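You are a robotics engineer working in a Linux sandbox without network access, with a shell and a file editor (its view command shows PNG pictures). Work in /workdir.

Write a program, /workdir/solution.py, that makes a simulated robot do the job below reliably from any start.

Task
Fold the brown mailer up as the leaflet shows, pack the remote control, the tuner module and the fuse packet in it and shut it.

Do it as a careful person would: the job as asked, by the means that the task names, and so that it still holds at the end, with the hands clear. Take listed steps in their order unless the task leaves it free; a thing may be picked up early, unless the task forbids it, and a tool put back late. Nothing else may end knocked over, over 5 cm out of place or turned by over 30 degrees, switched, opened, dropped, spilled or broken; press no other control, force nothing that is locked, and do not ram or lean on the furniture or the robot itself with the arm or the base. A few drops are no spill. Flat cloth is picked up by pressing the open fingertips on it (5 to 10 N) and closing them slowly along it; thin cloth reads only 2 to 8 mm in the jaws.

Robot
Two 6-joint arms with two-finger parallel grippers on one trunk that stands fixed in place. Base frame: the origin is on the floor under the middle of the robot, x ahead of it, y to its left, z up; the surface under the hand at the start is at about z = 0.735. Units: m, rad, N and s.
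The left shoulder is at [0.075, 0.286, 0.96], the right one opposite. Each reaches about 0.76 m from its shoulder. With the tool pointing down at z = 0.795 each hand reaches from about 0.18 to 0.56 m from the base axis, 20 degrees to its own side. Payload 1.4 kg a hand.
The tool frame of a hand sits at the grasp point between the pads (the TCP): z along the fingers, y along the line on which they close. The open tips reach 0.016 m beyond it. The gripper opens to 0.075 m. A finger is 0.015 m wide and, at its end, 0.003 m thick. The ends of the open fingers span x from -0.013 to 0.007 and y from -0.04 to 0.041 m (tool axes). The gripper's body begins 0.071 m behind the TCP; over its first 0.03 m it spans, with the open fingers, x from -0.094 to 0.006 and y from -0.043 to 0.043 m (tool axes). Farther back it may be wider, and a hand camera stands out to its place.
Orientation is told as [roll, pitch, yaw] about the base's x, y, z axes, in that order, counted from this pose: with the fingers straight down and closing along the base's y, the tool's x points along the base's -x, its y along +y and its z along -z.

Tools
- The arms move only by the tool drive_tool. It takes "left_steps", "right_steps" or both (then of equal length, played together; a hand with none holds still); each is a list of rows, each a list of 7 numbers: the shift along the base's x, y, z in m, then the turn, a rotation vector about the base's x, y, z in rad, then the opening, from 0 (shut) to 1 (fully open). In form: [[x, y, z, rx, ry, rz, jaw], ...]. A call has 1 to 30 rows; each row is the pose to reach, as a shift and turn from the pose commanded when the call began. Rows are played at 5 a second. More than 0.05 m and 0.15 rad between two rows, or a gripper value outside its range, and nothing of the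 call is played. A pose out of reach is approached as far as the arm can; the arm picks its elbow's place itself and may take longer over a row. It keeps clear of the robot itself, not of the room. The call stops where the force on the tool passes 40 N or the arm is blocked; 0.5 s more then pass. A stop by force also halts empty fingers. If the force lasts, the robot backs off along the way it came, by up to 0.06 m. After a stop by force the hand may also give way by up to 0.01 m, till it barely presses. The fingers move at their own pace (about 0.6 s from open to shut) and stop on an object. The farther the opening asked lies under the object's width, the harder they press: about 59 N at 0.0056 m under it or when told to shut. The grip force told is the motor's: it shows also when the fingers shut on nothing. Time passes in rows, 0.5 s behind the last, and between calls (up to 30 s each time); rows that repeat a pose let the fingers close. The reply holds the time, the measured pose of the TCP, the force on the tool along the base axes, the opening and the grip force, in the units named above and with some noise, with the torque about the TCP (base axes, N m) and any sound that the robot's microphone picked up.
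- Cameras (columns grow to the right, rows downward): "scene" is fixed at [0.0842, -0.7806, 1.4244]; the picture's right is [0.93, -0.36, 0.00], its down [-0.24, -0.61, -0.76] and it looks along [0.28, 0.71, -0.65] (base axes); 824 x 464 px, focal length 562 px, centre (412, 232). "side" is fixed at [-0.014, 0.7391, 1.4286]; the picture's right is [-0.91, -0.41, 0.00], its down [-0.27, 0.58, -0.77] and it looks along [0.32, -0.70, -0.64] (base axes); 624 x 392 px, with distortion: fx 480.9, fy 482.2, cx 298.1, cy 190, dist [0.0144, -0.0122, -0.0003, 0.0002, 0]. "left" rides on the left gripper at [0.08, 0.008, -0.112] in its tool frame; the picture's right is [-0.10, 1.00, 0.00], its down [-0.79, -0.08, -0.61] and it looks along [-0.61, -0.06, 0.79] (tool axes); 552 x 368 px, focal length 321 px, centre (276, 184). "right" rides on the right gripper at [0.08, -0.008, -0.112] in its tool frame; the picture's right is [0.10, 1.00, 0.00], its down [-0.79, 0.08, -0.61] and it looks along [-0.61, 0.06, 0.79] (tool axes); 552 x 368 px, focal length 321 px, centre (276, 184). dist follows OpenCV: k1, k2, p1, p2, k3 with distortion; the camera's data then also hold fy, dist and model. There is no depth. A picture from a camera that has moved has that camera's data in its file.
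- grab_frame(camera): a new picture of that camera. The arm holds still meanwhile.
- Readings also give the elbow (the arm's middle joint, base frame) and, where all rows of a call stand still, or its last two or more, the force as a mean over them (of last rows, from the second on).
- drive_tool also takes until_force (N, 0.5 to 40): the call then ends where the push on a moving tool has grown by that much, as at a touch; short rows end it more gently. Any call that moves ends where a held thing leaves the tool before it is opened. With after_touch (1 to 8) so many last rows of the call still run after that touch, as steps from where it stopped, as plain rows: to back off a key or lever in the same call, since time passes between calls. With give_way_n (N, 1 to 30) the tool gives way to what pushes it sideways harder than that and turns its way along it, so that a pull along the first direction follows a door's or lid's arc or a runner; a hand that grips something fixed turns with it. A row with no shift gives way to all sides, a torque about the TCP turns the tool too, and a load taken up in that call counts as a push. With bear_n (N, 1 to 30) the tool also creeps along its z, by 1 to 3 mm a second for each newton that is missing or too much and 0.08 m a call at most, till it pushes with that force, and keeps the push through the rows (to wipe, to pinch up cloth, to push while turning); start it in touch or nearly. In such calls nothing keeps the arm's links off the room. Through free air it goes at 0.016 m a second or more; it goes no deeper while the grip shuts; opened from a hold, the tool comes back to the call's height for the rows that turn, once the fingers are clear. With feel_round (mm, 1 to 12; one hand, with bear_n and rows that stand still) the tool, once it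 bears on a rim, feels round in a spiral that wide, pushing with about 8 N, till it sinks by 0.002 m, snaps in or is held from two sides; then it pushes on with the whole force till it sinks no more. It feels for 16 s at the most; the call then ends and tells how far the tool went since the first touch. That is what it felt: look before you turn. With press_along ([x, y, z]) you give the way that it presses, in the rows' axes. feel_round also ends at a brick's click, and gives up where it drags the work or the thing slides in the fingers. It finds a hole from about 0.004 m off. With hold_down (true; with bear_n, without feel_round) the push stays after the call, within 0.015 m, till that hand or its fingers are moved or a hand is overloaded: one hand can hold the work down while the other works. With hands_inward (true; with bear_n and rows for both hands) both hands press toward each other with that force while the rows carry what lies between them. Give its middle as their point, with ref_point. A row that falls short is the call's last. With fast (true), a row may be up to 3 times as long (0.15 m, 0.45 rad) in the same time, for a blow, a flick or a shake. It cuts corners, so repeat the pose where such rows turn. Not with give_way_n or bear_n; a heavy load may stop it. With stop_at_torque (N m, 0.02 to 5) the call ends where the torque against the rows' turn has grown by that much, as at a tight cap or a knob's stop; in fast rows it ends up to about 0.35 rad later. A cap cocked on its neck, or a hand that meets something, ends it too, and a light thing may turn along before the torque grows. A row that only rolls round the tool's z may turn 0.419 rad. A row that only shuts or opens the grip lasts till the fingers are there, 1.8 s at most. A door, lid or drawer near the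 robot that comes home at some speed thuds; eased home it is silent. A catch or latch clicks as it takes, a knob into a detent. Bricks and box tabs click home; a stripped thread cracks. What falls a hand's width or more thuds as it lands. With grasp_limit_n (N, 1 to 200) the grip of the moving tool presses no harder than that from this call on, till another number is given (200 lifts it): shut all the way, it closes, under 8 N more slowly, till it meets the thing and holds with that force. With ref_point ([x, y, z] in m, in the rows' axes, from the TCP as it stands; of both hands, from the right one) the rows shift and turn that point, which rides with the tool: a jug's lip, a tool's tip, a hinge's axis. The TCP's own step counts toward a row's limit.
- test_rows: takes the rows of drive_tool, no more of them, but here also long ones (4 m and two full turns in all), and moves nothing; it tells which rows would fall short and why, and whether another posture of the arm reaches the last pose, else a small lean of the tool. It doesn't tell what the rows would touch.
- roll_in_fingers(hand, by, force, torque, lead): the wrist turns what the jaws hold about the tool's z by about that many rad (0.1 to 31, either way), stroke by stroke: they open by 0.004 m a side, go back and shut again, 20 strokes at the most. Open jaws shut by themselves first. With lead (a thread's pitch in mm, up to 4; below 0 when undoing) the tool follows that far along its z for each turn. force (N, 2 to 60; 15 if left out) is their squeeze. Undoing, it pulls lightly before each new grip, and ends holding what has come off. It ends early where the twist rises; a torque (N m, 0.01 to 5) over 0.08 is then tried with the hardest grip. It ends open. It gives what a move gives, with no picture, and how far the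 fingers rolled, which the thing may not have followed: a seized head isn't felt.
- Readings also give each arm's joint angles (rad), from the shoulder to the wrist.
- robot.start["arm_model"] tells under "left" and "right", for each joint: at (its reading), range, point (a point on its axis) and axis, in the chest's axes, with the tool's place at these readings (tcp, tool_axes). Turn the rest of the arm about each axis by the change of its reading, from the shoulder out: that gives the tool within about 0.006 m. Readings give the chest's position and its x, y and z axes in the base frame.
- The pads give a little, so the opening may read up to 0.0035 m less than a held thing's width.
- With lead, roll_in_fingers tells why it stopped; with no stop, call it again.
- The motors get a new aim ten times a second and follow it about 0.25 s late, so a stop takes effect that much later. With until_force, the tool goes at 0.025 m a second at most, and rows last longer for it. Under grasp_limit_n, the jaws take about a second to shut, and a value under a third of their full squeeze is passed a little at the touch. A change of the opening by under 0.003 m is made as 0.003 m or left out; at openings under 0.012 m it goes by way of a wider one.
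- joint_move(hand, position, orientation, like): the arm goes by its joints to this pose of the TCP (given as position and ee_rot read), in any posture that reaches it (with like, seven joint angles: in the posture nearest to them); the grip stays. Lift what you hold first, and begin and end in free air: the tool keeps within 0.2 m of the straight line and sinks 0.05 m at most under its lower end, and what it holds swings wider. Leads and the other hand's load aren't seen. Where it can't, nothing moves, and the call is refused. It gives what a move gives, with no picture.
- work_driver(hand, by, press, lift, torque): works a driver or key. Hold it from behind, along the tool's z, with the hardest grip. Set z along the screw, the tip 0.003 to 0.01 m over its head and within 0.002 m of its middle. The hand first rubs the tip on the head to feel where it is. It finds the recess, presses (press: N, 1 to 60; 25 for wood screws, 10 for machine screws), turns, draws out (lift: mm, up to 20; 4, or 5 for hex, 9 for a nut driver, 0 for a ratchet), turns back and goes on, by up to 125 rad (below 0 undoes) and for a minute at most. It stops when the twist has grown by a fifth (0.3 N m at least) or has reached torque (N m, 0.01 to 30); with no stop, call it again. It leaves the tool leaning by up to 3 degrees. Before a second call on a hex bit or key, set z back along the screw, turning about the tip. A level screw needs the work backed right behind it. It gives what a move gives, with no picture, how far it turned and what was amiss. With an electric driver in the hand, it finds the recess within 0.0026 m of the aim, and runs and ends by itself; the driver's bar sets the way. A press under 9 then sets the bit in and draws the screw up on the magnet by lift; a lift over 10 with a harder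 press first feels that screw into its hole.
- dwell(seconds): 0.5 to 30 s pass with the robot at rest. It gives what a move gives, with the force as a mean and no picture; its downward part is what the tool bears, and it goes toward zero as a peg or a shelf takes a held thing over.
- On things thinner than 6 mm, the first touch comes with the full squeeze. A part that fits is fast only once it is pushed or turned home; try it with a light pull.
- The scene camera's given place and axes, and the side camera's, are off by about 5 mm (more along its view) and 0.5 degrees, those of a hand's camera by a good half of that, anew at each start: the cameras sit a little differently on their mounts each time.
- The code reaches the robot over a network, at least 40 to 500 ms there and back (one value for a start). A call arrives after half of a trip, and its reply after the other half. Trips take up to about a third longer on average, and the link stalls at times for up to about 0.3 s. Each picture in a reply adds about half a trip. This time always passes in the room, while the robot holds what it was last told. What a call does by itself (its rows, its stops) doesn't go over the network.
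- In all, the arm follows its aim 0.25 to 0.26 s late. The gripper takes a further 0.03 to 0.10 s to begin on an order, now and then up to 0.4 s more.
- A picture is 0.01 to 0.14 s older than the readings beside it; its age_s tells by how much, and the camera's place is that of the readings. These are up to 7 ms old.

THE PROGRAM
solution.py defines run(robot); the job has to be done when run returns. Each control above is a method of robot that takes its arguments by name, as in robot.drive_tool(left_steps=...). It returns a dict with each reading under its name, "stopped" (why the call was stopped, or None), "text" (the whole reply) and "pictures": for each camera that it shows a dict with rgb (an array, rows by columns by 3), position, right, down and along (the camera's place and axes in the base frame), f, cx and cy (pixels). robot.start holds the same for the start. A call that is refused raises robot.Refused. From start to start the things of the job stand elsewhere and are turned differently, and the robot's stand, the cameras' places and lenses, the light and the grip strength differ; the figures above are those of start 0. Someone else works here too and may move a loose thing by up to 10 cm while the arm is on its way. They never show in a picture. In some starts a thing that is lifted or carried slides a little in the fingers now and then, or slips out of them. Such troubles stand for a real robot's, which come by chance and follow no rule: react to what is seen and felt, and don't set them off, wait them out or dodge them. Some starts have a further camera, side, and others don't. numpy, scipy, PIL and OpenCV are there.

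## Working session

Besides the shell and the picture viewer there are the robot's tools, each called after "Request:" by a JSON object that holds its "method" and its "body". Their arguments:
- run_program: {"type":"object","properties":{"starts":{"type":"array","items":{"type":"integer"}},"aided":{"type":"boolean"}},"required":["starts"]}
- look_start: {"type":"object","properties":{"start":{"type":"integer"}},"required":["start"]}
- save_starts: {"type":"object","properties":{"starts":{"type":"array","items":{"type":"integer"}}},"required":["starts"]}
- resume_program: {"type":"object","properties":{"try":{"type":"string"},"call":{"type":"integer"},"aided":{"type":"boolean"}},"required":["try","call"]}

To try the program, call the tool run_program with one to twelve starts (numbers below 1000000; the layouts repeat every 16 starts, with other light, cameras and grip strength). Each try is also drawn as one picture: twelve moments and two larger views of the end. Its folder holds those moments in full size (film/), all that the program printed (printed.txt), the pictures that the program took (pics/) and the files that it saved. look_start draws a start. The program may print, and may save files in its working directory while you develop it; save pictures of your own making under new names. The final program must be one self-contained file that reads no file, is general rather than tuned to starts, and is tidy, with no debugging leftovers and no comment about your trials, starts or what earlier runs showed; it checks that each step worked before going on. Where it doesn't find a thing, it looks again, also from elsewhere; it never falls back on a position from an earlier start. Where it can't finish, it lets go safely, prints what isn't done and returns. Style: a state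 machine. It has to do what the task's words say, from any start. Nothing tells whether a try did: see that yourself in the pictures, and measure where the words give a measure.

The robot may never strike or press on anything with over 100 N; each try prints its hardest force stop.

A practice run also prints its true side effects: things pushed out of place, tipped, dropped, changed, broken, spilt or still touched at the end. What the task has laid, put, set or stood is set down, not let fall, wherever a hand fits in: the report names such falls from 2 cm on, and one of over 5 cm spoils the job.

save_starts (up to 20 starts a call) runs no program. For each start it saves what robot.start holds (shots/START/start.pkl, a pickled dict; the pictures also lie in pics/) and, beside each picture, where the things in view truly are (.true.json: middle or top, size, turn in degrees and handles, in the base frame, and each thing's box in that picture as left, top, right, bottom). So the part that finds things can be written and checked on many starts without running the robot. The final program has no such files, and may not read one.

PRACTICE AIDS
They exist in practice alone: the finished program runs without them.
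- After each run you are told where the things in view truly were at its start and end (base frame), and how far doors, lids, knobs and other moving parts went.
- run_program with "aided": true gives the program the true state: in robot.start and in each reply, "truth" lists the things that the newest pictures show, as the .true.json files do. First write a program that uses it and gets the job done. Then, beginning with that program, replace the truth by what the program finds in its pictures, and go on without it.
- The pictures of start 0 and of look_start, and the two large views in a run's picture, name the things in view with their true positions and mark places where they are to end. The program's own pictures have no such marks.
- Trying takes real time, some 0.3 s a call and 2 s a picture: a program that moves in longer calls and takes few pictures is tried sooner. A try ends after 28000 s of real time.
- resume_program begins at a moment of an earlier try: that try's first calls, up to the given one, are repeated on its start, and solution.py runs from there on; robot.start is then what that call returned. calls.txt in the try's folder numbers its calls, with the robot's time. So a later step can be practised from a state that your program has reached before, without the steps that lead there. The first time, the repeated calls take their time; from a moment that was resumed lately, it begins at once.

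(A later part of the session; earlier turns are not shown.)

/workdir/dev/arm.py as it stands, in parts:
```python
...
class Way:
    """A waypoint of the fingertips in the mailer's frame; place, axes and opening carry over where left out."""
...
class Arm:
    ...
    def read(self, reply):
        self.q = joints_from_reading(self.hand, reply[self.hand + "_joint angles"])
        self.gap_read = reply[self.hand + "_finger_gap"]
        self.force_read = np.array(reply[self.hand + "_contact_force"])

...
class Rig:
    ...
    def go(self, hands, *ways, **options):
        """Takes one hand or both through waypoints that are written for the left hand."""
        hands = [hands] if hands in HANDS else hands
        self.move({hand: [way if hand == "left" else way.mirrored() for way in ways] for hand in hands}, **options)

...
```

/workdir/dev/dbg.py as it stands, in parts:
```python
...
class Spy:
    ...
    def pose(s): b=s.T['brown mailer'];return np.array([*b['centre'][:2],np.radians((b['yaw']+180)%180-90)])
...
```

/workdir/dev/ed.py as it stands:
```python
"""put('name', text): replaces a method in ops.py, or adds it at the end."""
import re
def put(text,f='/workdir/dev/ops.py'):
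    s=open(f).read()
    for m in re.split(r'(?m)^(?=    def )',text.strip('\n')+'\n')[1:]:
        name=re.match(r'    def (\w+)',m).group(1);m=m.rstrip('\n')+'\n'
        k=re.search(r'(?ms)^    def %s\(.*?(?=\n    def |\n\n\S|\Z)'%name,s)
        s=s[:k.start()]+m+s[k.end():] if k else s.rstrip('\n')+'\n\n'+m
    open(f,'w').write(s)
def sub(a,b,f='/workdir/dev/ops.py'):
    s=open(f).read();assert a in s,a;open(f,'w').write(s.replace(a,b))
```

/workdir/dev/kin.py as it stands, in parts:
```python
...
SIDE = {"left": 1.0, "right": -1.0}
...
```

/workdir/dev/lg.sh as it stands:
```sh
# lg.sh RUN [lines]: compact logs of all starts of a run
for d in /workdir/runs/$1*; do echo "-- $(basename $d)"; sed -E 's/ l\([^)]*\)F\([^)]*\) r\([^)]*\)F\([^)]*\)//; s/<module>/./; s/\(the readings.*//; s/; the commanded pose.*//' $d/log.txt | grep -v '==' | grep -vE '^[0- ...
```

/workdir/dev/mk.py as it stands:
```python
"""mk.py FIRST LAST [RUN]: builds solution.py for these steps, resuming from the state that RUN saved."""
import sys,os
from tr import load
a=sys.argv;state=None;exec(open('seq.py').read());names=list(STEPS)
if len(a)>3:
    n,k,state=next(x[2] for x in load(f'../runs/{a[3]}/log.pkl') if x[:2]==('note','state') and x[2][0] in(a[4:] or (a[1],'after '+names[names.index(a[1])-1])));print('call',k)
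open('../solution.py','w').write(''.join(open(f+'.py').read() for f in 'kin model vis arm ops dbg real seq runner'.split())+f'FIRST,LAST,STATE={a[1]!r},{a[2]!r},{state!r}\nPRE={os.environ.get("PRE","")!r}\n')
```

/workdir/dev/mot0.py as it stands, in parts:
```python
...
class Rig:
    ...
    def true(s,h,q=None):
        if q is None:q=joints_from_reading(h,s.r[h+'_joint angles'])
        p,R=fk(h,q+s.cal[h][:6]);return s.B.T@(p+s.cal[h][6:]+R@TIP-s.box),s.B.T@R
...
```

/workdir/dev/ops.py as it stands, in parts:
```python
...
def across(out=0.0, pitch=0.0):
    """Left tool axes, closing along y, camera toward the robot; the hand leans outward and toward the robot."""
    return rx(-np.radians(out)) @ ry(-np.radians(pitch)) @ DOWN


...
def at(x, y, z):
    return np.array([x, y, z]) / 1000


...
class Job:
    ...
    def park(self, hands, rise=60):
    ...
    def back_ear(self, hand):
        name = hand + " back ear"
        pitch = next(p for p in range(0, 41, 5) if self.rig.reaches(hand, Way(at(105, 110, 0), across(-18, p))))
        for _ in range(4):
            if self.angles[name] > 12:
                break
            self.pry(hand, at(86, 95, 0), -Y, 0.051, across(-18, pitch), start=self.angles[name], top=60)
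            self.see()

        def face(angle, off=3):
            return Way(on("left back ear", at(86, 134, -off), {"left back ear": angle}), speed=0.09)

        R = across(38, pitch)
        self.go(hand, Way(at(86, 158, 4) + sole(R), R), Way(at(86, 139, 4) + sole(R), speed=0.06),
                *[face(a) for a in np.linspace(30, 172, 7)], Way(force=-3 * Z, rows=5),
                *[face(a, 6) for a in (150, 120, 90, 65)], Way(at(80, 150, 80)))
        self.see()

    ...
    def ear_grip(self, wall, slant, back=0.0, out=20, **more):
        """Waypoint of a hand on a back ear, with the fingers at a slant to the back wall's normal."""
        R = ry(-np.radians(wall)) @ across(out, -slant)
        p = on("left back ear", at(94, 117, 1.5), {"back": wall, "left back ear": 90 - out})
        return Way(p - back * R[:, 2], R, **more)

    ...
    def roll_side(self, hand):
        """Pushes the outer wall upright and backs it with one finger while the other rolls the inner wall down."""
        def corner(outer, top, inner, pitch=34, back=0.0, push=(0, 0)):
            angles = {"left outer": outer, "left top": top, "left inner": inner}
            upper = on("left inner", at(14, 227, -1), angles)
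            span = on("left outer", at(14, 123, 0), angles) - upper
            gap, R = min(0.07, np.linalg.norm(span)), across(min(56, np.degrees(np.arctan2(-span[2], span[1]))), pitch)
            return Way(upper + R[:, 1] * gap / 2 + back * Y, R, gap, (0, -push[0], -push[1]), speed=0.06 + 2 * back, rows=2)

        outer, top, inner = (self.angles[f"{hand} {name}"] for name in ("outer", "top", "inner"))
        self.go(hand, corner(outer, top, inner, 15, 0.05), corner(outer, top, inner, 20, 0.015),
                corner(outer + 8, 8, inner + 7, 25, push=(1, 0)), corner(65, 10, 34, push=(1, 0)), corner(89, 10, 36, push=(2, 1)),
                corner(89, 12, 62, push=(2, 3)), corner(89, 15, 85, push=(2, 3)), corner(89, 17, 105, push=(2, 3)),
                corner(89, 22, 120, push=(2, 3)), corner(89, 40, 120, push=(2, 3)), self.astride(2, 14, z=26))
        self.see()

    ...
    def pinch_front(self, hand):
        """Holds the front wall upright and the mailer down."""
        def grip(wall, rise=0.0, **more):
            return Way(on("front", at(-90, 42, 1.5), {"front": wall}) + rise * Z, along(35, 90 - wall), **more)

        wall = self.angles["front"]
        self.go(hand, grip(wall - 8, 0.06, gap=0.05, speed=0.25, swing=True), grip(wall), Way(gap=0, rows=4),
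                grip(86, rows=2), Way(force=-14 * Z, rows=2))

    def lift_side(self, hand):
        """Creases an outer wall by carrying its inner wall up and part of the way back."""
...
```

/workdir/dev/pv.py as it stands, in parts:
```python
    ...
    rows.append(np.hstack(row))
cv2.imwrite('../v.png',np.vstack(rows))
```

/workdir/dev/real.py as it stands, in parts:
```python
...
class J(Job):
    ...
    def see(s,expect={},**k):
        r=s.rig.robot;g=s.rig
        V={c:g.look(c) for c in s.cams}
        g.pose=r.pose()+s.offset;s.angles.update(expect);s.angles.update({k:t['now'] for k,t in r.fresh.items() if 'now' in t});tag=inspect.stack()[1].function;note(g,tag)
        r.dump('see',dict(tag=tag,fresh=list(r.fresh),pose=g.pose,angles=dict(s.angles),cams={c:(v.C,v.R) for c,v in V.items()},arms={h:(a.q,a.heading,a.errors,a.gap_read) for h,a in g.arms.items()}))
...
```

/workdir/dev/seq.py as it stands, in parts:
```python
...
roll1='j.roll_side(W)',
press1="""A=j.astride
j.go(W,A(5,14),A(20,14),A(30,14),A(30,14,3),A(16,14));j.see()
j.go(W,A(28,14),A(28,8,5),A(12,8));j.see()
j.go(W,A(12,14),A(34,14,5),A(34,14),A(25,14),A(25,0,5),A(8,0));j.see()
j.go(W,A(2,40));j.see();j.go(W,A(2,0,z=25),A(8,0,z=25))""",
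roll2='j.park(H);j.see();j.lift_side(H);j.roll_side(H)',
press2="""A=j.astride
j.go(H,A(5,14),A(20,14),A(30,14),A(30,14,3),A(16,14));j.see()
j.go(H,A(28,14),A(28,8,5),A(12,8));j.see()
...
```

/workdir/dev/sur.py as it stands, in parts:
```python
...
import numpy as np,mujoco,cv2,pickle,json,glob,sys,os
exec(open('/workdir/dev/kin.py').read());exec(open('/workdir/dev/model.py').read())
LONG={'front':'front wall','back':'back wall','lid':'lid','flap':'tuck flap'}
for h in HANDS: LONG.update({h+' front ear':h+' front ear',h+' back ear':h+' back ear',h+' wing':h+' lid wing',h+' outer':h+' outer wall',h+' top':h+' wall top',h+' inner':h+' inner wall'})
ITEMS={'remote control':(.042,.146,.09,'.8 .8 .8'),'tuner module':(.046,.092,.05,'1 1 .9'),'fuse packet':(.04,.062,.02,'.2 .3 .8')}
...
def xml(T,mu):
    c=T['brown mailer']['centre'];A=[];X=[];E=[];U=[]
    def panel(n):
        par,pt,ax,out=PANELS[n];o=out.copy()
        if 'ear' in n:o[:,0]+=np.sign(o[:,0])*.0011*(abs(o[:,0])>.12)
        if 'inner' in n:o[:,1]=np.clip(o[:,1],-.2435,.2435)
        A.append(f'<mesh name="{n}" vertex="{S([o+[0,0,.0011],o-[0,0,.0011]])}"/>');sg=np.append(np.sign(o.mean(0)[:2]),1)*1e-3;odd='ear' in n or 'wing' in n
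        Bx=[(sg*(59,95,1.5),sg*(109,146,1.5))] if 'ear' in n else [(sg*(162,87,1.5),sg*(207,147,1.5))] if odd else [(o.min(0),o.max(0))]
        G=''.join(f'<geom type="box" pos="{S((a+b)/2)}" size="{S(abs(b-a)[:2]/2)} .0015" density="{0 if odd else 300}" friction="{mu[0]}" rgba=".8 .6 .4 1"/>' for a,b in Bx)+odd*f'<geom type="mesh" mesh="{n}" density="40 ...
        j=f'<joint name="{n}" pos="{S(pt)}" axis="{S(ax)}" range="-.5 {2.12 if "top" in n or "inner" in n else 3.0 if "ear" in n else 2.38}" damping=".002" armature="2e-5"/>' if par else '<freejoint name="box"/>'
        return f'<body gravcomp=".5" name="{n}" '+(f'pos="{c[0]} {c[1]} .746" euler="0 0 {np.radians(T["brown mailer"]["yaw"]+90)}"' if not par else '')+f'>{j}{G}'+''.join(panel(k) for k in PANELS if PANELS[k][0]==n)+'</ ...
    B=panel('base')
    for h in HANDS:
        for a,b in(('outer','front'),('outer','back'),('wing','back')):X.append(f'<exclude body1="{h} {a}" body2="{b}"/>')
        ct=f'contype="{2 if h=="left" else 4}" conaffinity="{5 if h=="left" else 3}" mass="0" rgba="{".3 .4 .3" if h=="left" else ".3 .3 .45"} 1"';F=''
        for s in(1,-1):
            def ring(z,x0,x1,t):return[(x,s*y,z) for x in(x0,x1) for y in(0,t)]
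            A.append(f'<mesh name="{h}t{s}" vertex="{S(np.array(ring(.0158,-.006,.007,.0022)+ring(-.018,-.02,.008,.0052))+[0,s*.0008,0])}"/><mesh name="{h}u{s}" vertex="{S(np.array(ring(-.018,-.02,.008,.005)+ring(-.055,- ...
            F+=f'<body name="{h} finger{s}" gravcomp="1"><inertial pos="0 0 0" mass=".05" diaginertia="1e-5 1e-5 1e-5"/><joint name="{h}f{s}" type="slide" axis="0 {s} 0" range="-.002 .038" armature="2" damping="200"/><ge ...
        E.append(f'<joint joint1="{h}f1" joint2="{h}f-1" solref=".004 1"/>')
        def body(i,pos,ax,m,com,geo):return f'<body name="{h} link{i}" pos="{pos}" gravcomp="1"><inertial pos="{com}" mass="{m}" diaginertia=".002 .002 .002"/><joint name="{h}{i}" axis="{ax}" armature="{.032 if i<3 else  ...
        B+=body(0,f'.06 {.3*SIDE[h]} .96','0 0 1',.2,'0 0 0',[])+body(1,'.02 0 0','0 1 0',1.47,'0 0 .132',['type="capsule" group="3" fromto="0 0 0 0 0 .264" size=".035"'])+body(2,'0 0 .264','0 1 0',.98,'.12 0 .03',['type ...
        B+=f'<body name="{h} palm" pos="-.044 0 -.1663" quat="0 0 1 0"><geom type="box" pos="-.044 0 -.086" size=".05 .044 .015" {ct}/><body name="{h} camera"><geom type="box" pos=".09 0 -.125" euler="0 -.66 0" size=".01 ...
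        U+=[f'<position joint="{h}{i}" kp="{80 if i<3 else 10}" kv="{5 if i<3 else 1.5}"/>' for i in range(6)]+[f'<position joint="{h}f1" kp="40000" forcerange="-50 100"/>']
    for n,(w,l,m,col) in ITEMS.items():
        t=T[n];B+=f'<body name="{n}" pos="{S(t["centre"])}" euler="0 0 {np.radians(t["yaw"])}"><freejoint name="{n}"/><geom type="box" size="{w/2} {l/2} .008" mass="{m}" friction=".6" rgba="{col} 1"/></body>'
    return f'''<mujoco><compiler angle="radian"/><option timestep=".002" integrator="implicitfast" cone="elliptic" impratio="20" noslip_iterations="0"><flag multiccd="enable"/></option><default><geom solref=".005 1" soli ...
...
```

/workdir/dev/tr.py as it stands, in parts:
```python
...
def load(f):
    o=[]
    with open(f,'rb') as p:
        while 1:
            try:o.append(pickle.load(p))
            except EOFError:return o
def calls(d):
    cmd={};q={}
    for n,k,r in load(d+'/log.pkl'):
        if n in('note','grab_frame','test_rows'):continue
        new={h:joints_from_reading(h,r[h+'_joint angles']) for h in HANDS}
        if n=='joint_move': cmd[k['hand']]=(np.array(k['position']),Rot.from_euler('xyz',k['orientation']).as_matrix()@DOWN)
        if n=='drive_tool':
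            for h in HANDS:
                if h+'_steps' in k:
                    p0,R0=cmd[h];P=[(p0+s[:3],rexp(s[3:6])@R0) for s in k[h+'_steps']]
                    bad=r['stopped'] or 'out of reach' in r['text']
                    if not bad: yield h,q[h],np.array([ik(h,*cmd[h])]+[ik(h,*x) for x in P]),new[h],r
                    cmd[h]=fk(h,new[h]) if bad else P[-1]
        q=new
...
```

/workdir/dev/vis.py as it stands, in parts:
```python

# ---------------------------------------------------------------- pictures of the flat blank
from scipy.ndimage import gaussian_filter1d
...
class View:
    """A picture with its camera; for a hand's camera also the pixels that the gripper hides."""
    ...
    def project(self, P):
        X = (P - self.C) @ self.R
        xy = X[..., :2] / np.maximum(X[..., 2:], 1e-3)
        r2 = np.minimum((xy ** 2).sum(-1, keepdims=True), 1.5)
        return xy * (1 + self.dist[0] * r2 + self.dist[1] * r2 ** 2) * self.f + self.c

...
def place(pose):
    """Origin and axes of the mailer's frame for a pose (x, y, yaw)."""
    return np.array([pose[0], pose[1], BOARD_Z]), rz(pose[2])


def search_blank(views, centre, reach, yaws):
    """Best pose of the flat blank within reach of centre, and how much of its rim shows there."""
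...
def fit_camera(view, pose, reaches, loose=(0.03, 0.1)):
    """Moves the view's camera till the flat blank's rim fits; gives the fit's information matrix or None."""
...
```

```bash
cd /workdir/dev; cat > an.py <<'E'
"""an.py RUN t0 t1 names...: true angles at each call."""
from tr import *
S={'front':'front wall','back':'back wall','lid':'lid','flap':'tuck flap'}
for h in('left','right'):S.update({h[0]+k:h+' '+v for k,v in dict(fe='front ear',be='back ear',w='lid wing',o='outer wall',t='wall top',i='inner wall').items()})
a=sys.argv
for n,k,r in load('../runs/'+a[1]+'/log.pkl'):
    if n in('drive_tool','dwell') and float(a[2])<=r['t']<=float(a[3]):
        T={t['name'].replace('brown mailer ',''):t for t in r['truth']}
        print('%.0f'%r['t'],*['%s=%.1f'%(x,T[S[x]]['now']) for x in a[4:] if S[x] in T],'gap %.1f %.1f grip %.0f %.0f'%(r['left_finger_gap']*1e3,r['right_finger_gap']*1e3,r['left_gripper_force'],r['right_gripper_force']))
E
python3 an.py 020_start8 250 330 front back ro rt ri rfe rbe lo lt li lfe; python3 - <<'E'
from tr import *
L=load('../runs/020_start8/log.pkl')
for n,k,r in L:
    if n=='drive_tool' and 267<r['t']<269:
        for t in r['truth']:print({a:b for a,b in t.items() if a not in('box',)})
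E
```

```text
259 front=86.6 back=91.4 ro=90.3 rt=14.6 ri=111.6 rfe=92.7 rbe=89.9 lo=0.3 lfe=73.5 gap 70.7 56.2 grip 0 0
262 front=87.2 back=91.2 ro=90.4 rt=53.0 ri=123.0 rfe=90.0 rbe=90.1 lo=0.3 lfe=73.5 gap 70.9 12.2 grip 1 4
263 front=87.2 back=91.2 ro=90.3 rt=51.8 ri=122.5 rfe=90.0 rbe=90.0 lo=0.3 lfe=73.5 gap 70.9 15.3 grip 1 1
268 front=87.5 back=91.2 ro=89.8 rt=70.1 ri=107.3 rfe=89.5 rbe=89.5 lo=0.3 lfe=73.5 gap 70.9 12.6 grip 1 1
271 front=87.7 back=91.2 ro=90.0 rt=69.1 ri=110.9 rfe=89.5 rbe=89.6 lo=0.3 lfe=73.5 gap 70.9 8.7 grip 2 22
277 front=88.1 back=91.2 ro=90.0 rt=69.1 ri=111.0 rfe=89.5 rbe=89.5 lo=0.3 lfe=73.5 gap 70.9 8.5 grip 2 34
279 front=88.6 back=91.2 ro=89.9 rt=60.8 ri=93.5 rfe=89.5 rbe=89.5 lo=0.3 lfe=73.5 gap 70.9 40.4 grip 1 0
282 front=88.9 back=91.2 ro=90.3 rt=61.6 ri=118.2 rfe=89.9 rbe=89.9 lo=0.3 lfe=73.5 gap 70.9 8.6 grip 1 34
288 front=88.9 back=91.1 ro=90.3 rt=61.8 ri=117.9 rfe=89.9 rbe=89.9 li=22.6 gap 70.7 8.5 grip 0 33
296 ro=90.3 rt=61.1 ri=118.6 rfe=89.9 rbe=89.9 lo=73.4 lt=4.0 li=14.4 lfe=87.1 gap 2.0 8.5 grip 60 33
300 front=85.7 back=90.7 ro=90.3 rt=61.3 ri=118.4 rfe=89.9 rbe=89.9 lt=5.7 li=23.1 gap 40.3 8.5 grip 0 33
307 back=90.4 ro=90.3 rt=61.6 ri=118.2 rfe=89.9 rbe=89.9 lo=87.7 lt=16.4 li=123.4 lfe=89.2 gap 47.8 8.5 grip 1 33
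310 ro=90.3 rt=61.6 ri=118.1 rfe=89.9 rbe=89.9 lo=90.4 lt=51.9 li=123.0 lfe=90.0 gap 13.1 8.5 grip 3 33
311 ro=90.3 rt=61.7 ri=118.1 rfe=89.9 rbe=89.9 lo=90.4 lt=52.6 li=122.7 lfe=90.0 gap 12.9 8.5 grip 2 33
315 ro=90.3 rt=61.5 ri=118.2 rfe=89.9 rbe=89.9 lo=89.8 lt=70.0 li=107.3 lfe=89.6 gap 12.6 8.5 grip 0 33
319 ro=90.3 rt=61.5 ri=118.2 rfe=89.9 rbe=89.9 lo=90.0 lt=70.0 li=110.1 lfe=89.5 gap 8.7 8.5 grip 22 33
325 ro=90.3 rt=61.4 ri=118.3 rfe=89.9 rbe=89.9 lo=89.9 lt=70.3 li=109.7 lfe=89.5 gap 8.7 8.5 grip 21 33
328 front=77.3 ro=75.4 rt=37.2 ri=69.8 rfe=88.9 rbe=85.1 lo=75.3 lt=37.9 li=69.6 lfe=88.9 gap 40.4 39.6 grip 0 1
{'name': 'brown mailer', 'centre': [0.413, 0.009, 0.747], 'size': [0.196, 0.113, 0.003], 'yaw': -89.0, 'tilt': 0, 'foot_top_z': [0.746, 0.749]}
{'name': 'remote control', 'centre': [0.419, 0.387, 0.754], 'size': [0.042, 0.146, 0.016], 'yaw': -159.0, 'tilt': 0, 'foot_top_z': [0.746, 0.762]}
{'name': 'brown mailer inside', 'top': [0.417, 0.009, 0.749], 'size': [0.152, 0.086], 'yaw': -89.0}
{'name': 'tuner module', 'centre': [0.576, -0.282, 0.754], 'size': [0.046, 0.092, 0.016], 'yaw': 179.0, 'tilt': 0, 'foot_top_z': [0.746, 0.762]}
{'name': 'fuse packet', 'centre': [0.358, -0.346, 0.754], 'size': [0.04, 0.062, 0.016], 'yaw': -142.0, 'tilt': 0, 'foot_top_z': [0.746, 0.762]}
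{'name': 'brown mailer right outer wall', 'centre': [0.414, -0.089, 0.783], 'moves': 'turns', 'axis': [-1.0, -0.01, 0.0], 'pivot': [0.414, -0.089, 0.747], 'now': 89.8, 'shut_open': [90.0, 0.0]}
{'name': 'brown mailer right inner wall', 'centre': [0.414, -0.081, 0.786], 'handles': [[0.414, -0.08, 0.758]], 'moves': 'turns', 'axis': [-1.0, -0.01, 0.0], 'pivot': [0.414, -0.083, 0.821], 'now': 107.3, 'shut_open': [90.0, 0.0]}
{'name': 'brown mailer right back ear', 'centre': [0.445, -0.085, 0.781], 'handles': [[0.425, -0.086, 0.777]], 'moves': 'turns', 'axis': [0.02, 0.0, -1.0], 'pivot': [0.47, -0.085, 0.784], 'now': 89.5, 'shut_open': [90.0, 0.0]}
{'name': 'brown mailer right front ear', 'centre': [0.381, -0.086, 0.782], 'handles': [[0.401, -0.086, 0.779]], 'moves': 'turns', 'axis': [-0.04, 0.0, 1.0], 'pivot': [0.356, -0.086, 0.783], 'now': 89.5, 'shut_open': [90.0, 0.0]}
{'name': 'brown mailer right wall top', 'centre': [0.414, -0.086, 0.819], 'moves': 'turns', 'axis': [-1.0, -0.01, 0.0], 'pivot': [0.414, -0.089, 0.818], 'now': 70.1, 'shut_open': [90.0, 0.0]}
{'name': 'brown mailer left front ear', 'centre': [0.377, 0.111, 0.782], 'handles': [[0.396, 0.117, 0.779]], 'moves': 'turns', 'axis': [0.04, 0.0, -1.0], 'pivot': [0.353, 0.103, 0.783], 'now': 73.5, 'shut_open': [90.0, 0.0]}
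{'name': 'brown mailer front wall', 'centre': [0.355, 0.009, 0.782], 'moves': 'turns', 'axis': [-0.01, 1.0, 0.0], 'pivot': [0.356, 0.009, 0.747], 'now': 87.5, 'shut_open': [90.0, 0.0]}
{'name': 'brown mailer left back ear', 'centre': [0.443, 0.096, 0.781], 'handles': [[0.426, 0.089, 0.777]], 'moves': 'turns', 'axis': [-0.02, 0.0, 1.0], 'pivot': [0.467, 0.105, 0.784], 'now': 110.3, 'shut_open': [90.0, 0.0]}
{'name': 'black work board', 'centre': [0.441, 0.005, 0.74], 'size': [0.86, 0.47, 0.011], 'yaw': -90.0, 'tilt': 0, 'foot_top_z': [0.735, 0.746]}
{'name': 'brown mailer left outer wall', 'centre': [0.411, 0.143, 0.747], 'moves': 'turns', 'axis': [1.0, 0.01, 0.0], 'pivot': [0.411, 0.108, 0.747], 'now': 0.3, 'shut_open': [90.0, 0.0]}
{'name': 'brown mailer back wall', 'centre': [0.468, 0.01, 0.783], 'moves': 'turns', 'axis': [0.01, -1.0, 0.0], 'pivot': [0.469, 0.01, 0.747], 'now': 91.2, 'shut_open': [90.0, 0.0]}
```

```bash
cd /workdir/dev; cat tr.py | head -12; python3 - <<'E'
from tr import *
exec(open('kin.py').read());exec(open('model.py').read());exec(open('vis.py').read())
L=load('../runs/013_start8/log.pkl')
pics=[];out=[]
for n,k,r in L:
    if n=='grab_frame':pics.append((k['camera'],r['pictures'][k['camera']]))
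    if n=='note' and k=='see' and len(out)<2 and r['tag'] in('<module>',):
        for c,p in pics[-3:]:
            if c=='scene':continue
            v=View(p);v.C,v.R=r['cams'][c];o,B=place(r['pose']);s=SIDE[c]
            x,y=np.meshgrid(np.arange(-70,70,.2),np.arange(70,120,.2))
            P=np.stack([x,s*y,0*x+3],-1)/1e3@B.T+o
            im=cv2.remap(v.rgb,v.project(P).astype(np.float32),None,cv2.INTER_CUBIC)[...,::-1].copy()
            for yy in(85,88,91,94,98):cv2.line(im,(330,(yy-70)*5),(370,(yy-70)*5),(0,255,0));cv2.putText(im,str(yy),(372,(yy-70)*5+4),0,.35,(0,255,0))
            out.append(im)
cv2.imwrite('../v.png',np.vstack(out))
E
```

```text
import pickle,glob,sys,numpy as np
from kin import *
np.set_printoptions(precision=0,suppress=True,linewidth=200)
def load(f):
    o=[]
    with open(f,'rb') as p:
        while 1:
            try:o.append(pickle.load(p))
            except EOFError:return o
def calls(d):
    cmd={};q={}
    for n,k,r in load(d+'/log.pkl'):
```

View /workdir/v.png

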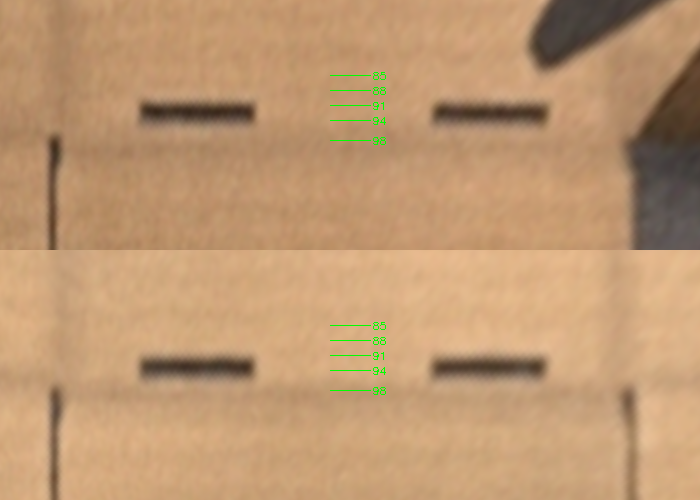

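```bash
cd /workdir/dev; python3 - <<'E'
from ed import *
put('''
    def astride(self, force, gap, rows=3, z=15, push=-1):
        """Waypoint of a hand astride a side wall, with its palm bearing on the wall's top."""
        R = across(0, 34)
        return Way(at(14, 98.5 - gap / 2 if gap else 94.5, z), R, gap / 1000, (0, push, -force),
                   np.cross(R @ at(7, 0, -79), -force * Z) * (z < 20), rows=rows)
''')
s=open('seq.py').read()
i=s.index('press1=');k=s.index("roll2=")
s=s[:i]+'''press1="""A=j.astride
j.go(W,A(5,14),A(20,14),A(20,14))
for p in(2,4,6,9,12):j.go(W,A(20,14,push=p))
j.see()
j.go(W,A(26,14,push=12),A(26,14,5,push=4),A(26,14,push=8),A(26,14,5,push=0),A(12,14))
j.go(W,A(12,25))
j.go(W,A(2,40));j.see()""",
'''+s[k:]
open('seq.py','w').write(s)
E
PRE="r.verbose=1" python3 mk.py roll1 press1 019_start8
```

```text
call 151
```

Request:
{"method": "resume_program", "body": {"try": "019_start8", "call": 151, "aided": true}}

```text
start 8: the program ran to its end; ended at 282 s after 21 calls; force stops 0; side effects: pk mailer front is still touched; pk mailer right inner is still touched; pk mailer left back ear is still touched; pk mailer right roll is still touched; picture: runs/021_start8/film.png
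truly, at the start (base frame, m): brown mailer middle [0.36, 0.005, 0.747], turned -90.0 degrees; remote control middle [0.419, 0.387, 0.754], turned -159.0 degrees; brown mailer inside top [0.364, 0.005, 0.749], turned -90.0 degrees; tuner module middle [0.575, -0.282, 0.754], turned 179.0 degrees; fuse packet middle [0.358, -0.346, 0.754], turned -142.0 degrees; brown mailer left front ear middle [0.269, 0.124, 0.747], turned to -0.0 degrees (shut 90.0, open 0.0); brown mailer right front ear middle [0.271, -0.116, 0.747], turned to -0.0 degrees (shut 90.0, open 0.0); brown mailer right wall top middle [0.362, -0.168, 0.747], turned to -0.0 degrees (shut 90.0, open 0.0); brown mailer right outer wall middle [0.361, -0.129, 0.747], turned to 0.0 degrees (shut 90.0, open 0.0); brown mailer right inner wall middle [0.362, -0.206, 0.747], turned to -0.0 degrees (shut 90.0, open 0.0); brown mailer front wall middle [0.269, 0.004, 0.747], turned to 0.0 degrees (shut 90.0, open 0.0); brown mailer left outer wall middle [0.359, 0.139, 0.747], turned to 0.0 degrees (shut 90.0, open 0.0); brown mailer left wall top middle [0.359, 0.178, 0.747], turned to -0.0 degrees (shut 90.0, open 0.0); brown mailer left inner wall middle [0.359, 0.216, 0.747], turned to -0.0 degrees (shut 90.0, open 0.0); brown mailer right back ear middle [0.452, -0.115, 0.747], turned to 0.0 degrees (shut 90.0, open 0.0); brown mailer left back ear middle [0.45, 0.125, 0.747], turned to 0.0 degrees (shut 90.0, open 0.0)
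truly, at the end (base frame, m): brown mailer middle [0.413, 0.009, 0.747], turned -89.0 degrees; remote control middle [0.419, 0.387, 0.754], turned -159.0 degrees; brown mailer inside top [0.417, 0.009, 0.749], turned -89.0 degrees; tuner module middle [0.576, -0.282, 0.754], turned 179.0 degrees; fuse packet middle [0.358, -0.346, 0.754], turned -142.0 degrees; brown mailer right inner wall middle [0.414, -0.069, 0.789], turned to 91.4 degrees (shut 90.0, open 0.0); brown mailer right outer wall middle [0.414, -0.089, 0.783], turned to 90.2 degrees (shut 90.0, open 0.0); brown mailer right back ear middle [0.445, -0.086, 0.781], turned to 89.8 degrees (shut 90.0, open 0.0); brown mailer right front ear middle [0.382, -0.087, 0.782], turned to 89.8 degrees (shut 90.0, open 0.0); brown mailer right wall top middle [0.414, -0.086, 0.82], turned to 64.0 degrees (shut 90.0, open 0.0); brown mailer left front ear middle [0.378, 0.11, 0.782], turned to 73.5 degrees (shut 90.0, open 0.0); brown mailer front wall middle [0.355, 0.008, 0.783], turned to 88.1 degrees (shut 90.0, open 0.0); brown mailer left back ear middle [0.444, 0.095, 0.781], turned to 111.3 degrees (shut 90.0, open 0.0); black work board middle [0.441, 0.005, 0.74], turned -90.0 degrees; brown mailer back wall middle [0.468, 0.01, 0.783], turned to 91.2 degrees (shut 90.0, open 0.0); brown mailer left outer wall middle [0.411, 0.143, 0.748], turned to 0.3 degrees (shut 90.0, open 0.0)
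truly, parts that move: brown mailer left front ear turns from 90 (shut) to 0 (open) degrees: -0 at the start, -0 to 73.5 on the way, 73.5 at the end; brown mailer right front ear turns from 90 (shut) to 0 (open) degrees: -0 at the start, -0 to 92.7 on the way, 89.8 at the end; brown mailer right wall top turns from 90 (shut) to 0 (open) degrees: -0 at the start, -0 to 69.6 on the way, 64 at the end; brown mailer right outer wall turns from 90 (shut) to 0 (open) degrees: 0 at the start, 0 to 90.4 on the way, 90.2 at the end; brown mailer right inner wall turns from 90 (shut) to 0 (open) degrees: -0 at the start, -0 to 124.2 on the way, 91.4 at the end; brown mailer front wall turns from 90 (shut) to 0 (open) degrees: 0 at the start, 0 to 88.1 on the way, 88.1 at the end; brown mailer left outer wall turns from 90 (shut) to 0 (open) degrees: 0 at the start, 0 to 0.4 on the way, 0.3 at the end; brown mailer left wall top turns from 90 (shut) to 0 (open) degrees: -0 at the start, -0 to 4.4 on the way, 4.4 at the end
```

```bash
cd /workdir/dev; cat ../runs/021_start8/log.txt | tail -n +6; python3 an.py 021_start8 262 330 front back ro rt ri rfe rbe
```

```text
263 roll_side l(12,3,-11)F(-9,-0,19) r(-9,2,-3)F(-3,-1,4) (412,9,0) 1 
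263 == press1 157
266     rt=69 ri=108 l(-8,0,18)71 r(1,-1,21)13
268      l(-8,0,17)71 r(-0,0,23)13
269      l(-8,0,16)71 r(-2,2,23)13
271      l(-7,0,18)71 r(-1,6,23)13
272      l(-8,0,16)71 r(-2,7,23)13
274      l(-8,-0,17)71 r(-0,12,25)13
274 <module> l(13,2,-11)F(-8,-0,17) r(-5,-10,-4)F(-0,12,25) (412,9,0) 1 
279      l(-8,0,18)71 r(-2,-1,19)13
280      l(-8,-0,16)71 r(-1,-2,12)25
282     rt=64 ri=91 l(-10,-0,18)71 r(-2,-2,4)40
282 <module> l(13,2,-11)F(-10,-0,18) r(-4,-0,-2)F(-2,-2,4) (413,9,0) 1 
282 == end 172
263 front=87.1 back=91.2 ro=90.4 rt=51.6 ri=123.3 rfe=90.0 rbe=90.1 gap 70.9 13.3 grip 1 4
266 front=87.4 back=91.2 ro=89.8 rt=69.4 ri=107.6 rfe=89.7 rbe=89.5 gap 70.9 12.7 grip 2 0
268 front=87.5 back=91.2 ro=89.8 rt=69.5 ri=107.6 rfe=89.7 rbe=89.5 gap 70.9 12.7 grip 1 0
269 front=87.5 back=91.2 ro=89.8 rt=69.5 ri=107.6 rfe=89.7 rbe=89.5 gap 70.9 12.7 grip 1 0
271 front=87.5 back=91.2 ro=89.8 rt=69.6 ri=107.6 rfe=89.7 rbe=89.5 gap 70.9 12.6 grip 1 0
272 front=87.5 back=91.2 ro=89.8 rt=69.6 ri=107.6 rfe=89.6 rbe=89.5 gap 70.9 12.6 grip 1 0
274 front=87.5 back=91.2 ro=89.8 rt=69.6 ri=107.6 rfe=89.5 rbe=89.5 gap 70.9 12.6 grip 1 0
279 front=87.7 back=91.2 ro=89.8 rt=69.5 ri=107.8 rfe=89.5 rbe=89.5 gap 70.9 12.7 grip 1 1
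280 front=87.8 back=91.2 ro=89.8 rt=69.6 ri=107.7 rfe=89.5 rbe=89.5 gap 70.9 25.4 grip 2 0
282 front=88.1 back=91.2 ro=90.2 rt=64.1 ri=91.4 rfe=89.8 rbe=89.8 gap 70.9 40.0 grip 1 1
```

```bash
cd /workdir/dev; python3 - <<'E'
import json,glob,numpy as np,collections
D=collections.defaultdict(list)
for n in range(16):
    T={t['name']:t for f in sorted(glob.glob(f'/workdir/shots/{n}/pics/*.true.json')) for t in json.load(open(f))['things']}
    c=np.array(T['brown mailer']['centre'])
    for k,t in T.items():
        if 'pivot' in t:
            s=np.array([1,-1 if 'right' in k else 1,1]);k=k.replace('brown mailer ','').replace('left ','').replace('right ','')
            for f in('centre','pivot'):D[k,f].append((t[f]-c)*s)
            if 'handles' in t:D[k,'h'].append((t['handles'][0]-c)*s)
for k in sorted(D):print(k,len(D[k]),(np.mean(D[k],0)*1e3).round(1))
E
```

```text
('back ear', 'centre') 20 [ 90.8 120.1   0. ]
('back ear', 'h') 20 [ 86.9 139.2   0. ]
('back ear', 'pivot') 20 [93.  94.9  0. ]
('back wall', 'centre') 11 [92.   0.1  0. ]
('back wall', 'pivot') 11 [56.2 -0.1  0. ]
('front ear', 'centre') 28 [-90.7 120.1   0. ]
('front ear', 'h') 28 [-86.8 139.3   0. ]
('front ear', 'pivot') 28 [-92.9  95.    0. ]
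('front wall', 'centre') 14 [-91.9   0.    0. ]
('front wall', 'pivot') 14 [-56.7  -0.1   0. ]
('inner wall', 'centre') 30 [ -0.  211.1   0. ]
('inner wall', 'h') 30 [-1.000e-01  2.382e+02  0.000e+00]
('inner wall', 'pivot') 30 [-1.000e-01  1.761e+02  0.000e+00]
('lid wing', 'centre') 3 [182.  113.3   0. ]
('lid wing', 'h') 3 [193.  140.7   0. ]
('lid wing', 'pivot') 3 [181.   86.7   0. ]
('outer wall', 'centre') 28 [-1.00e-01  1.34e+02  0.00e+00]
('outer wall', 'pivot') 28 [-0.  98.2  0. ]
('wall top', 'centre') 27 [-1.000e-01  1.729e+02  0.000e+00]
('wall top', 'pivot') 27 [-1.000e-01  1.692e+02  0.000e+00]
```

```bash
cd /workdir/dev; python3 - <<'E'
from tr import *
exec(open('kin.py').read());exec(open('model.py').read());exec(open('vis.py').read())
out=[]
for run in ('013_start8','013_start3','013_start10'):
  try:L=load(f'../runs/{run}/log.pkl')
  except Exception as e:continue
  T={t['name']:t for t in L[0][2]['truth']};b=T['brown mailer'];pose=np.array([*b['centre'][:2],np.radians(b['yaw']+90)])
  pics=[(k['camera'],r['pictures'][k['camera']]) for n,k,r in L if n=='grab_frame'][:8]
  for c,p in pics:
    v=View(p)
    found,_=search_blank([v],pose[:2],.08,pose[2]+np.radians(np.arange(-9,10,3)));(o1,B1),(o0,B0)=place(found),place(pose);v.C,v.R=B0@B1.T@(v.C-o1)+o0,B0@B1.T@v.R
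    if fit_camera(v,pose,(24,16,10,6,4,3,2,2)) is None:continue
    for s in(1,-1):
        x,y=np.meshgrid(np.arange(10,62,.2),np.arange(80,105,.2))
        P=np.stack([x,s*y,0*x+3],-1)/1e3@B0.T+o0
        im=cv2.remap(v.rgb,v.project(P).astype(np.float32),None,cv2.INTER_CUBIC)[...,::-1].copy()
        if (im[...,2].astype(int)-im[...,0]).mean()<45:continue
        for yy in(88,91,94,98):cv2.line(im,(10,(yy-80)*5),(36,(yy-80)*5),(0,255,0));cv2.putText(im,str(yy),(172,(yy-80)*5+4),0,.35,(0,255,0))
        C=(v.C-o0)*1e3*[1,s,1];cv2.putText(im,'%.0f %.0f %.0f'%tuple(C),(5,12),0,.4,(0,0,0))
        out.append(im)
out=out[:16];out+=[out[0]*0]*(-len(out)%4)
cv2.imwrite('../v.png',np.vstack([np.hstack(out[i:i+4]) for i in range(0,len(out),4)]))
E
```

```text
(no output)
```

View /workdir/v.png

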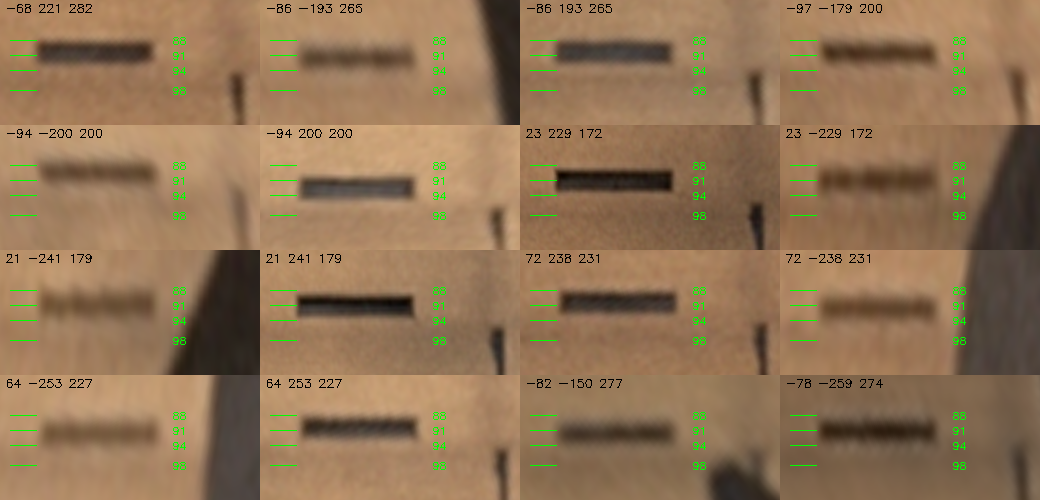

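```bash
cd /workdir/dev; python3 - <<'E'
s=open('seq.py').read()
i=s.index('press1=');k=s.index("free=")
s=s[:i]+'''press1="""A=j.astride
j.go(W,A(5,14),A(18,14),A(18,14))
j.go(W,A(18,0,1),A(18,0,8),grasp_limit_n=7.5)
j.go(W,A(10,0,8),A(18,0,4))
j.go(W,A(30,0,4),A(30,0),A(15,0))
j.see()
j.go(W,A(10,14,1),A(10,14),grasp_limit_n=200)
j.go(W,A(2,40));j.see();j.go(W,A(2,0,z=25),A(8,0,z=25))""",
roll2='j.park(H);j.see();j.lift_side(H);j.roll_side(H)',
press2="""A=j.astride
j.go(H,A(5,14),A(20,14),A(20,14,push=10))
j.go(H,A(14,14,6,push=10))
j.go(H,A(8,14,6,push=10))
j.go(H,A(4,14,6,push=10))
j.go(H,A(20,14,push=3),A(30,14,push=2),A(30,14,push=2),A(15,14));j.see()
j.go(H,A(2,40));j.see()""",
'''+s[k:]
open('seq.py','w').write(s)
E
PRE="r.verbose=1" python3 mk.py roll1 free 019_start8
```

```text
call 151
```

Request:
{"method": "resume_program", "body": {"try": "019_start8", "call": 151, "aided": true}}

```text
start 8: the program ran to its end; ended at 331 s after 51 calls; force stops 0; side effects: none; picture: runs/022_start8/film.png
truly, at the start (base frame, m): brown mailer middle [0.36, 0.005, 0.747], turned -90.0 degrees; remote control middle [0.419, 0.387, 0.754], turned -159.0 degrees; brown mailer inside top [0.364, 0.005, 0.749], turned -90.0 degrees; tuner module middle [0.575, -0.282, 0.754], turned 179.0 degrees; fuse packet middle [0.358, -0.346, 0.754], turned -142.0 degrees; brown mailer left front ear middle [0.269, 0.124, 0.747], turned to -0.0 degrees (shut 90.0, open 0.0); brown mailer right front ear middle [0.271, -0.116, 0.747], turned to -0.0 degrees (shut 90.0, open 0.0); brown mailer right wall top middle [0.362, -0.168, 0.747], turned to -0.0 degrees (shut 90.0, open 0.0); brown mailer right outer wall middle [0.361, -0.129, 0.747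], turned to 0.0 degrees (shut 90.0, open 0.0); brown mailer right inner wall middle [0.362, -0.206, 0.747], turned to -0.0 degrees (shut 90.0, open 0.0); brown mailer front wall middle [0.269, 0.004, 0.747], turned to 0.0 degrees (shut 90.0, open 0.0); brown mailer left outer wall middle [0.359, 0.139, 0.747], turned to 0.0 degrees (shut 90.0, open 0.0); brown mailer left wall top middle [0.359, 0.178, 0.747], turned to -0.0 degrees (shut 90.0, open 0.0); brown mailer left inner wall middle [0.359, 0.216, 0.747], turned to -0.0 degrees (shut 90.0, open 0.0); brown mailer right back ear middle [0.452, -0.115, 0.747], turned to 0.0 degrees (shut 90.0, open 0.0); brown mailer left back ear middle [0.45, 0.125, 0.747], turned to 0.0 degrees (shut 90.0, open 0.0)
truly, at the end (base frame, m): brown mailer middle [0.291, -0.117, 0.791], turned -69.0 degrees; remote control middle [0.419, 0.387, 0.754], turned -159.0 degrees; brown mailer inside top [0.294, -0.116, 0.789], turned -69.0 degrees; tuner module middle [0.576, -0.282, 0.754], turned 179.0 degrees; fuse packet middle [0.358, -0.346, 0.754], turned -142.0 degrees; brown mailer right inner wall middle [0.385, -0.199, 0.84], turned to 68.3 degrees (shut 90.0, open 0.0); brown mailer right front ear middle [0.33, -0.205, 0.847], turned to 88.1 degrees (shut 90.0, open 0.0); brown mailer right wall top middle [0.385, -0.234, 0.829], turned to 37.2 degrees (shut 90.0, open 0.0); brown mailer right outer wall middle [0.354, -0.222, 0.809], turned to 51.6 degrees (shut 90.0, open 0.0); brown mailer right back ear middle [0.392, -0.184, 0.773], turned to 80.6 degrees (shut 90.0, open 0.0); brown mailer front wall middle [0.277, -0.123, 0.863], turned to 76.4 degrees (shut 90.0, open 0.0); brown mailer right lid wing middle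 [0.483, -0.164, 0.748], turned to -0.3 degrees (shut 90.0, open 0.0); brown mailer back wall middle [0.358, -0.091, 0.748], turned to 50.8 degrees (shut 90.0, open 0.0); brown mailer left wall top middle [0.279, 0.034, 0.827], turned to 39.2 degrees (shut 90.0, open 0.0); brown mailer lid middle [0.442, -0.059, 0.748], turned to -0.9 degrees (shut 90.0, open 0.0); brown mailer left inner wall middle [0.303, 0.009, 0.838], turned to 68.8 degrees (shut 90.0, open 0.0)
truly, parts that move: brown mailer left front ear turns from 90 (shut) to 0 (open) degrees: -0 at the start, -0 to 90 on the way, 89 at the end; brown mailer right front ear turns from 90 (shut) to 0 (open) degrees: -0 at the start, -0 to 92.7 on the way, 88.1 at the end; brown mailer right wall top turns from 90 (shut) to 0 (open) degrees: -0 at the start, -0 to 69.6 on the way, 37.2 at the end; brown mailer right outer wall turns from 90 (shut) to 0 (open) degrees: 0 at the start, 0 to 90.4 on the way, 51.6 at the end; brown mailer right inner wall turns from 90 (shut) to 0 (open) degrees: -0 at the start, -0 to 124.2 on the way, 68.3 at the end; brown mailer front wall turns from 90 (shut) to 0 (open) degrees: 0 at the start, 0 to 88.3 on the way, 76.4 at the end; brown mailer left outer wall turns from 90 (shut) to 0 (open) degrees: 0 at the start, 0 to 90.4 on the way, 56 at the end; brown mailer left wall top turns from 90 (shut) to 0 (open) degrees: -0 at the start, -0 to 69.9 on the way, 39.2 at the end
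```

```bash
cd /workdir/dev; grep '!' ../runs/022_start8/log.txt ; python3 an.py 022_start8 262 390 front back ro rt ri lo lt li
```

```text
261 ! stopped in row 8 (right hand): the held thing left the tool; the commanded pose is now the measured one
308 ! stopped in row 7 (left hand): the held thing left the tool; the commanded pose is now the measured one
262 front=86.9 back=91.2 ro=90.4 rt=52.3 ri=123.1 lo=0.3 gap 71.0 12.7 grip 2 4
266 front=87.3 back=91.2 ro=90.1 rt=61.6 ri=115.4 lo=0.3 gap 70.9 12.3 grip 2 1
268 front=86.7 back=91.1 ro=90.0 rt=68.9 ri=111.2 lo=0.3 gap 71.2 8.5 grip 3 36
272 front=86.9 back=91.1 ro=90.0 rt=68.8 ri=111.3 lo=0.3 gap 71.2 8.5 grip 2 36
274 front=87.0 back=91.1 ro=90.0 rt=68.8 ri=111.3 lo=0.3 gap 71.1 8.5 grip 2 36
277 front=87.6 back=91.2 ro=89.8 rt=69.6 ri=106.2 lo=0.3 gap 70.9 14.7 grip 1 2
278 front=87.9 back=91.2 ro=89.1 rt=60.5 ri=93.0 lo=0.3 gap 70.9 40.0 grip 1 1
281 front=88.3 back=91.2 ro=90.3 rt=61.0 ri=118.7 lo=0.3 gap 70.9 8.3 grip 1 60
286 front=88.3 back=91.1 ro=90.3 rt=61.7 ri=118.1 li=22.6 gap 70.7 8.3 grip 0 61
295 ro=90.3 rt=61.2 ri=118.6 lo=71.2 lt=4.6 li=16.0 gap 2.0 8.3 grip 60 60
299 front=85.8 back=90.8 ro=90.3 rt=61.4 ri=118.4 lt=5.9 li=23.4 gap 40.0 8.2 grip 0 60
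306 back=90.6 ro=90.3 rt=61.5 ri=118.2 lo=87.7 lt=16.5 li=123.1 gap 48.1 8.2 grip 1 60
308 ro=90.3 rt=61.5 ri=118.2 lo=90.4 lt=51.9 li=123.2 gap 12.9 8.2 grip 4 60
309 ro=90.3 rt=61.6 ri=118.1 lo=90.4 lt=52.7 li=122.8 gap 12.7 8.2 grip 2 60
312 ro=90.3 rt=61.3 ri=118.4 lo=89.8 lt=69.6 li=107.9 gap 14.4 8.3 grip 0 60
315 ro=90.3 rt=61.2 ri=118.5 lo=89.8 lt=69.6 li=108.0 gap 14.7 8.3 grip 0 60
317 ro=90.3 rt=61.2 ri=118.5 lo=89.8 lt=69.5 li=108.0 gap 15.0 8.3 grip 0 60
319 ro=90.3 rt=61.2 ri=118.5 lo=89.8 lt=69.5 li=108.1 gap 15.0 8.3 grip 0 60
322 ro=90.3 rt=61.2 ri=118.5 lo=89.9 lt=69.9 li=107.7 gap 15.3 8.3 grip 0 60
324 ro=90.3 rt=61.3 ri=118.4 lo=89.4 lt=61.3 li=93.8 gap 40.0 8.3 grip 0 60
327 ro=89.0 rt=47.6 ri=101.5 lo=56.0 lt=39.2 li=72.2 gap 39.9 39.6 grip 0 1
330 front=76.4 back=50.8 ro=51.6 rt=37.2 ri=68.3 lt=39.2 li=68.8 gap 39.9 39.5 grip 0 0
```

```bash
cd /workdir/dev; python3 - <<'E'
s=open('seq.py').read()
i=s.index('press1=');k=s.index("roll2=")
s=s[:i]+'''press1="""A=j.astride
j.go(W,A(5,18,1),A(22,18))
for gp in(10.5,9.8,9.1,8.4,7.7):
    j.go(W,A(22,gp,1),A(22,gp,4))
    j.go(W,A(12,gp),A(30,gp),A(30,gp),A(20,gp))
    j.go(W,A(20,15,1),A(20,15,2))
j.go(W,A(2,40));j.see();j.go(W,A(2,0,z=25),A(8,0,z=25))""",
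'''+s[k:]
open('seq.py','w').write(s)
E
PRE="r.verbose=1" python3 mk.py roll1 press1 019_start8
```

```text
call 151
```

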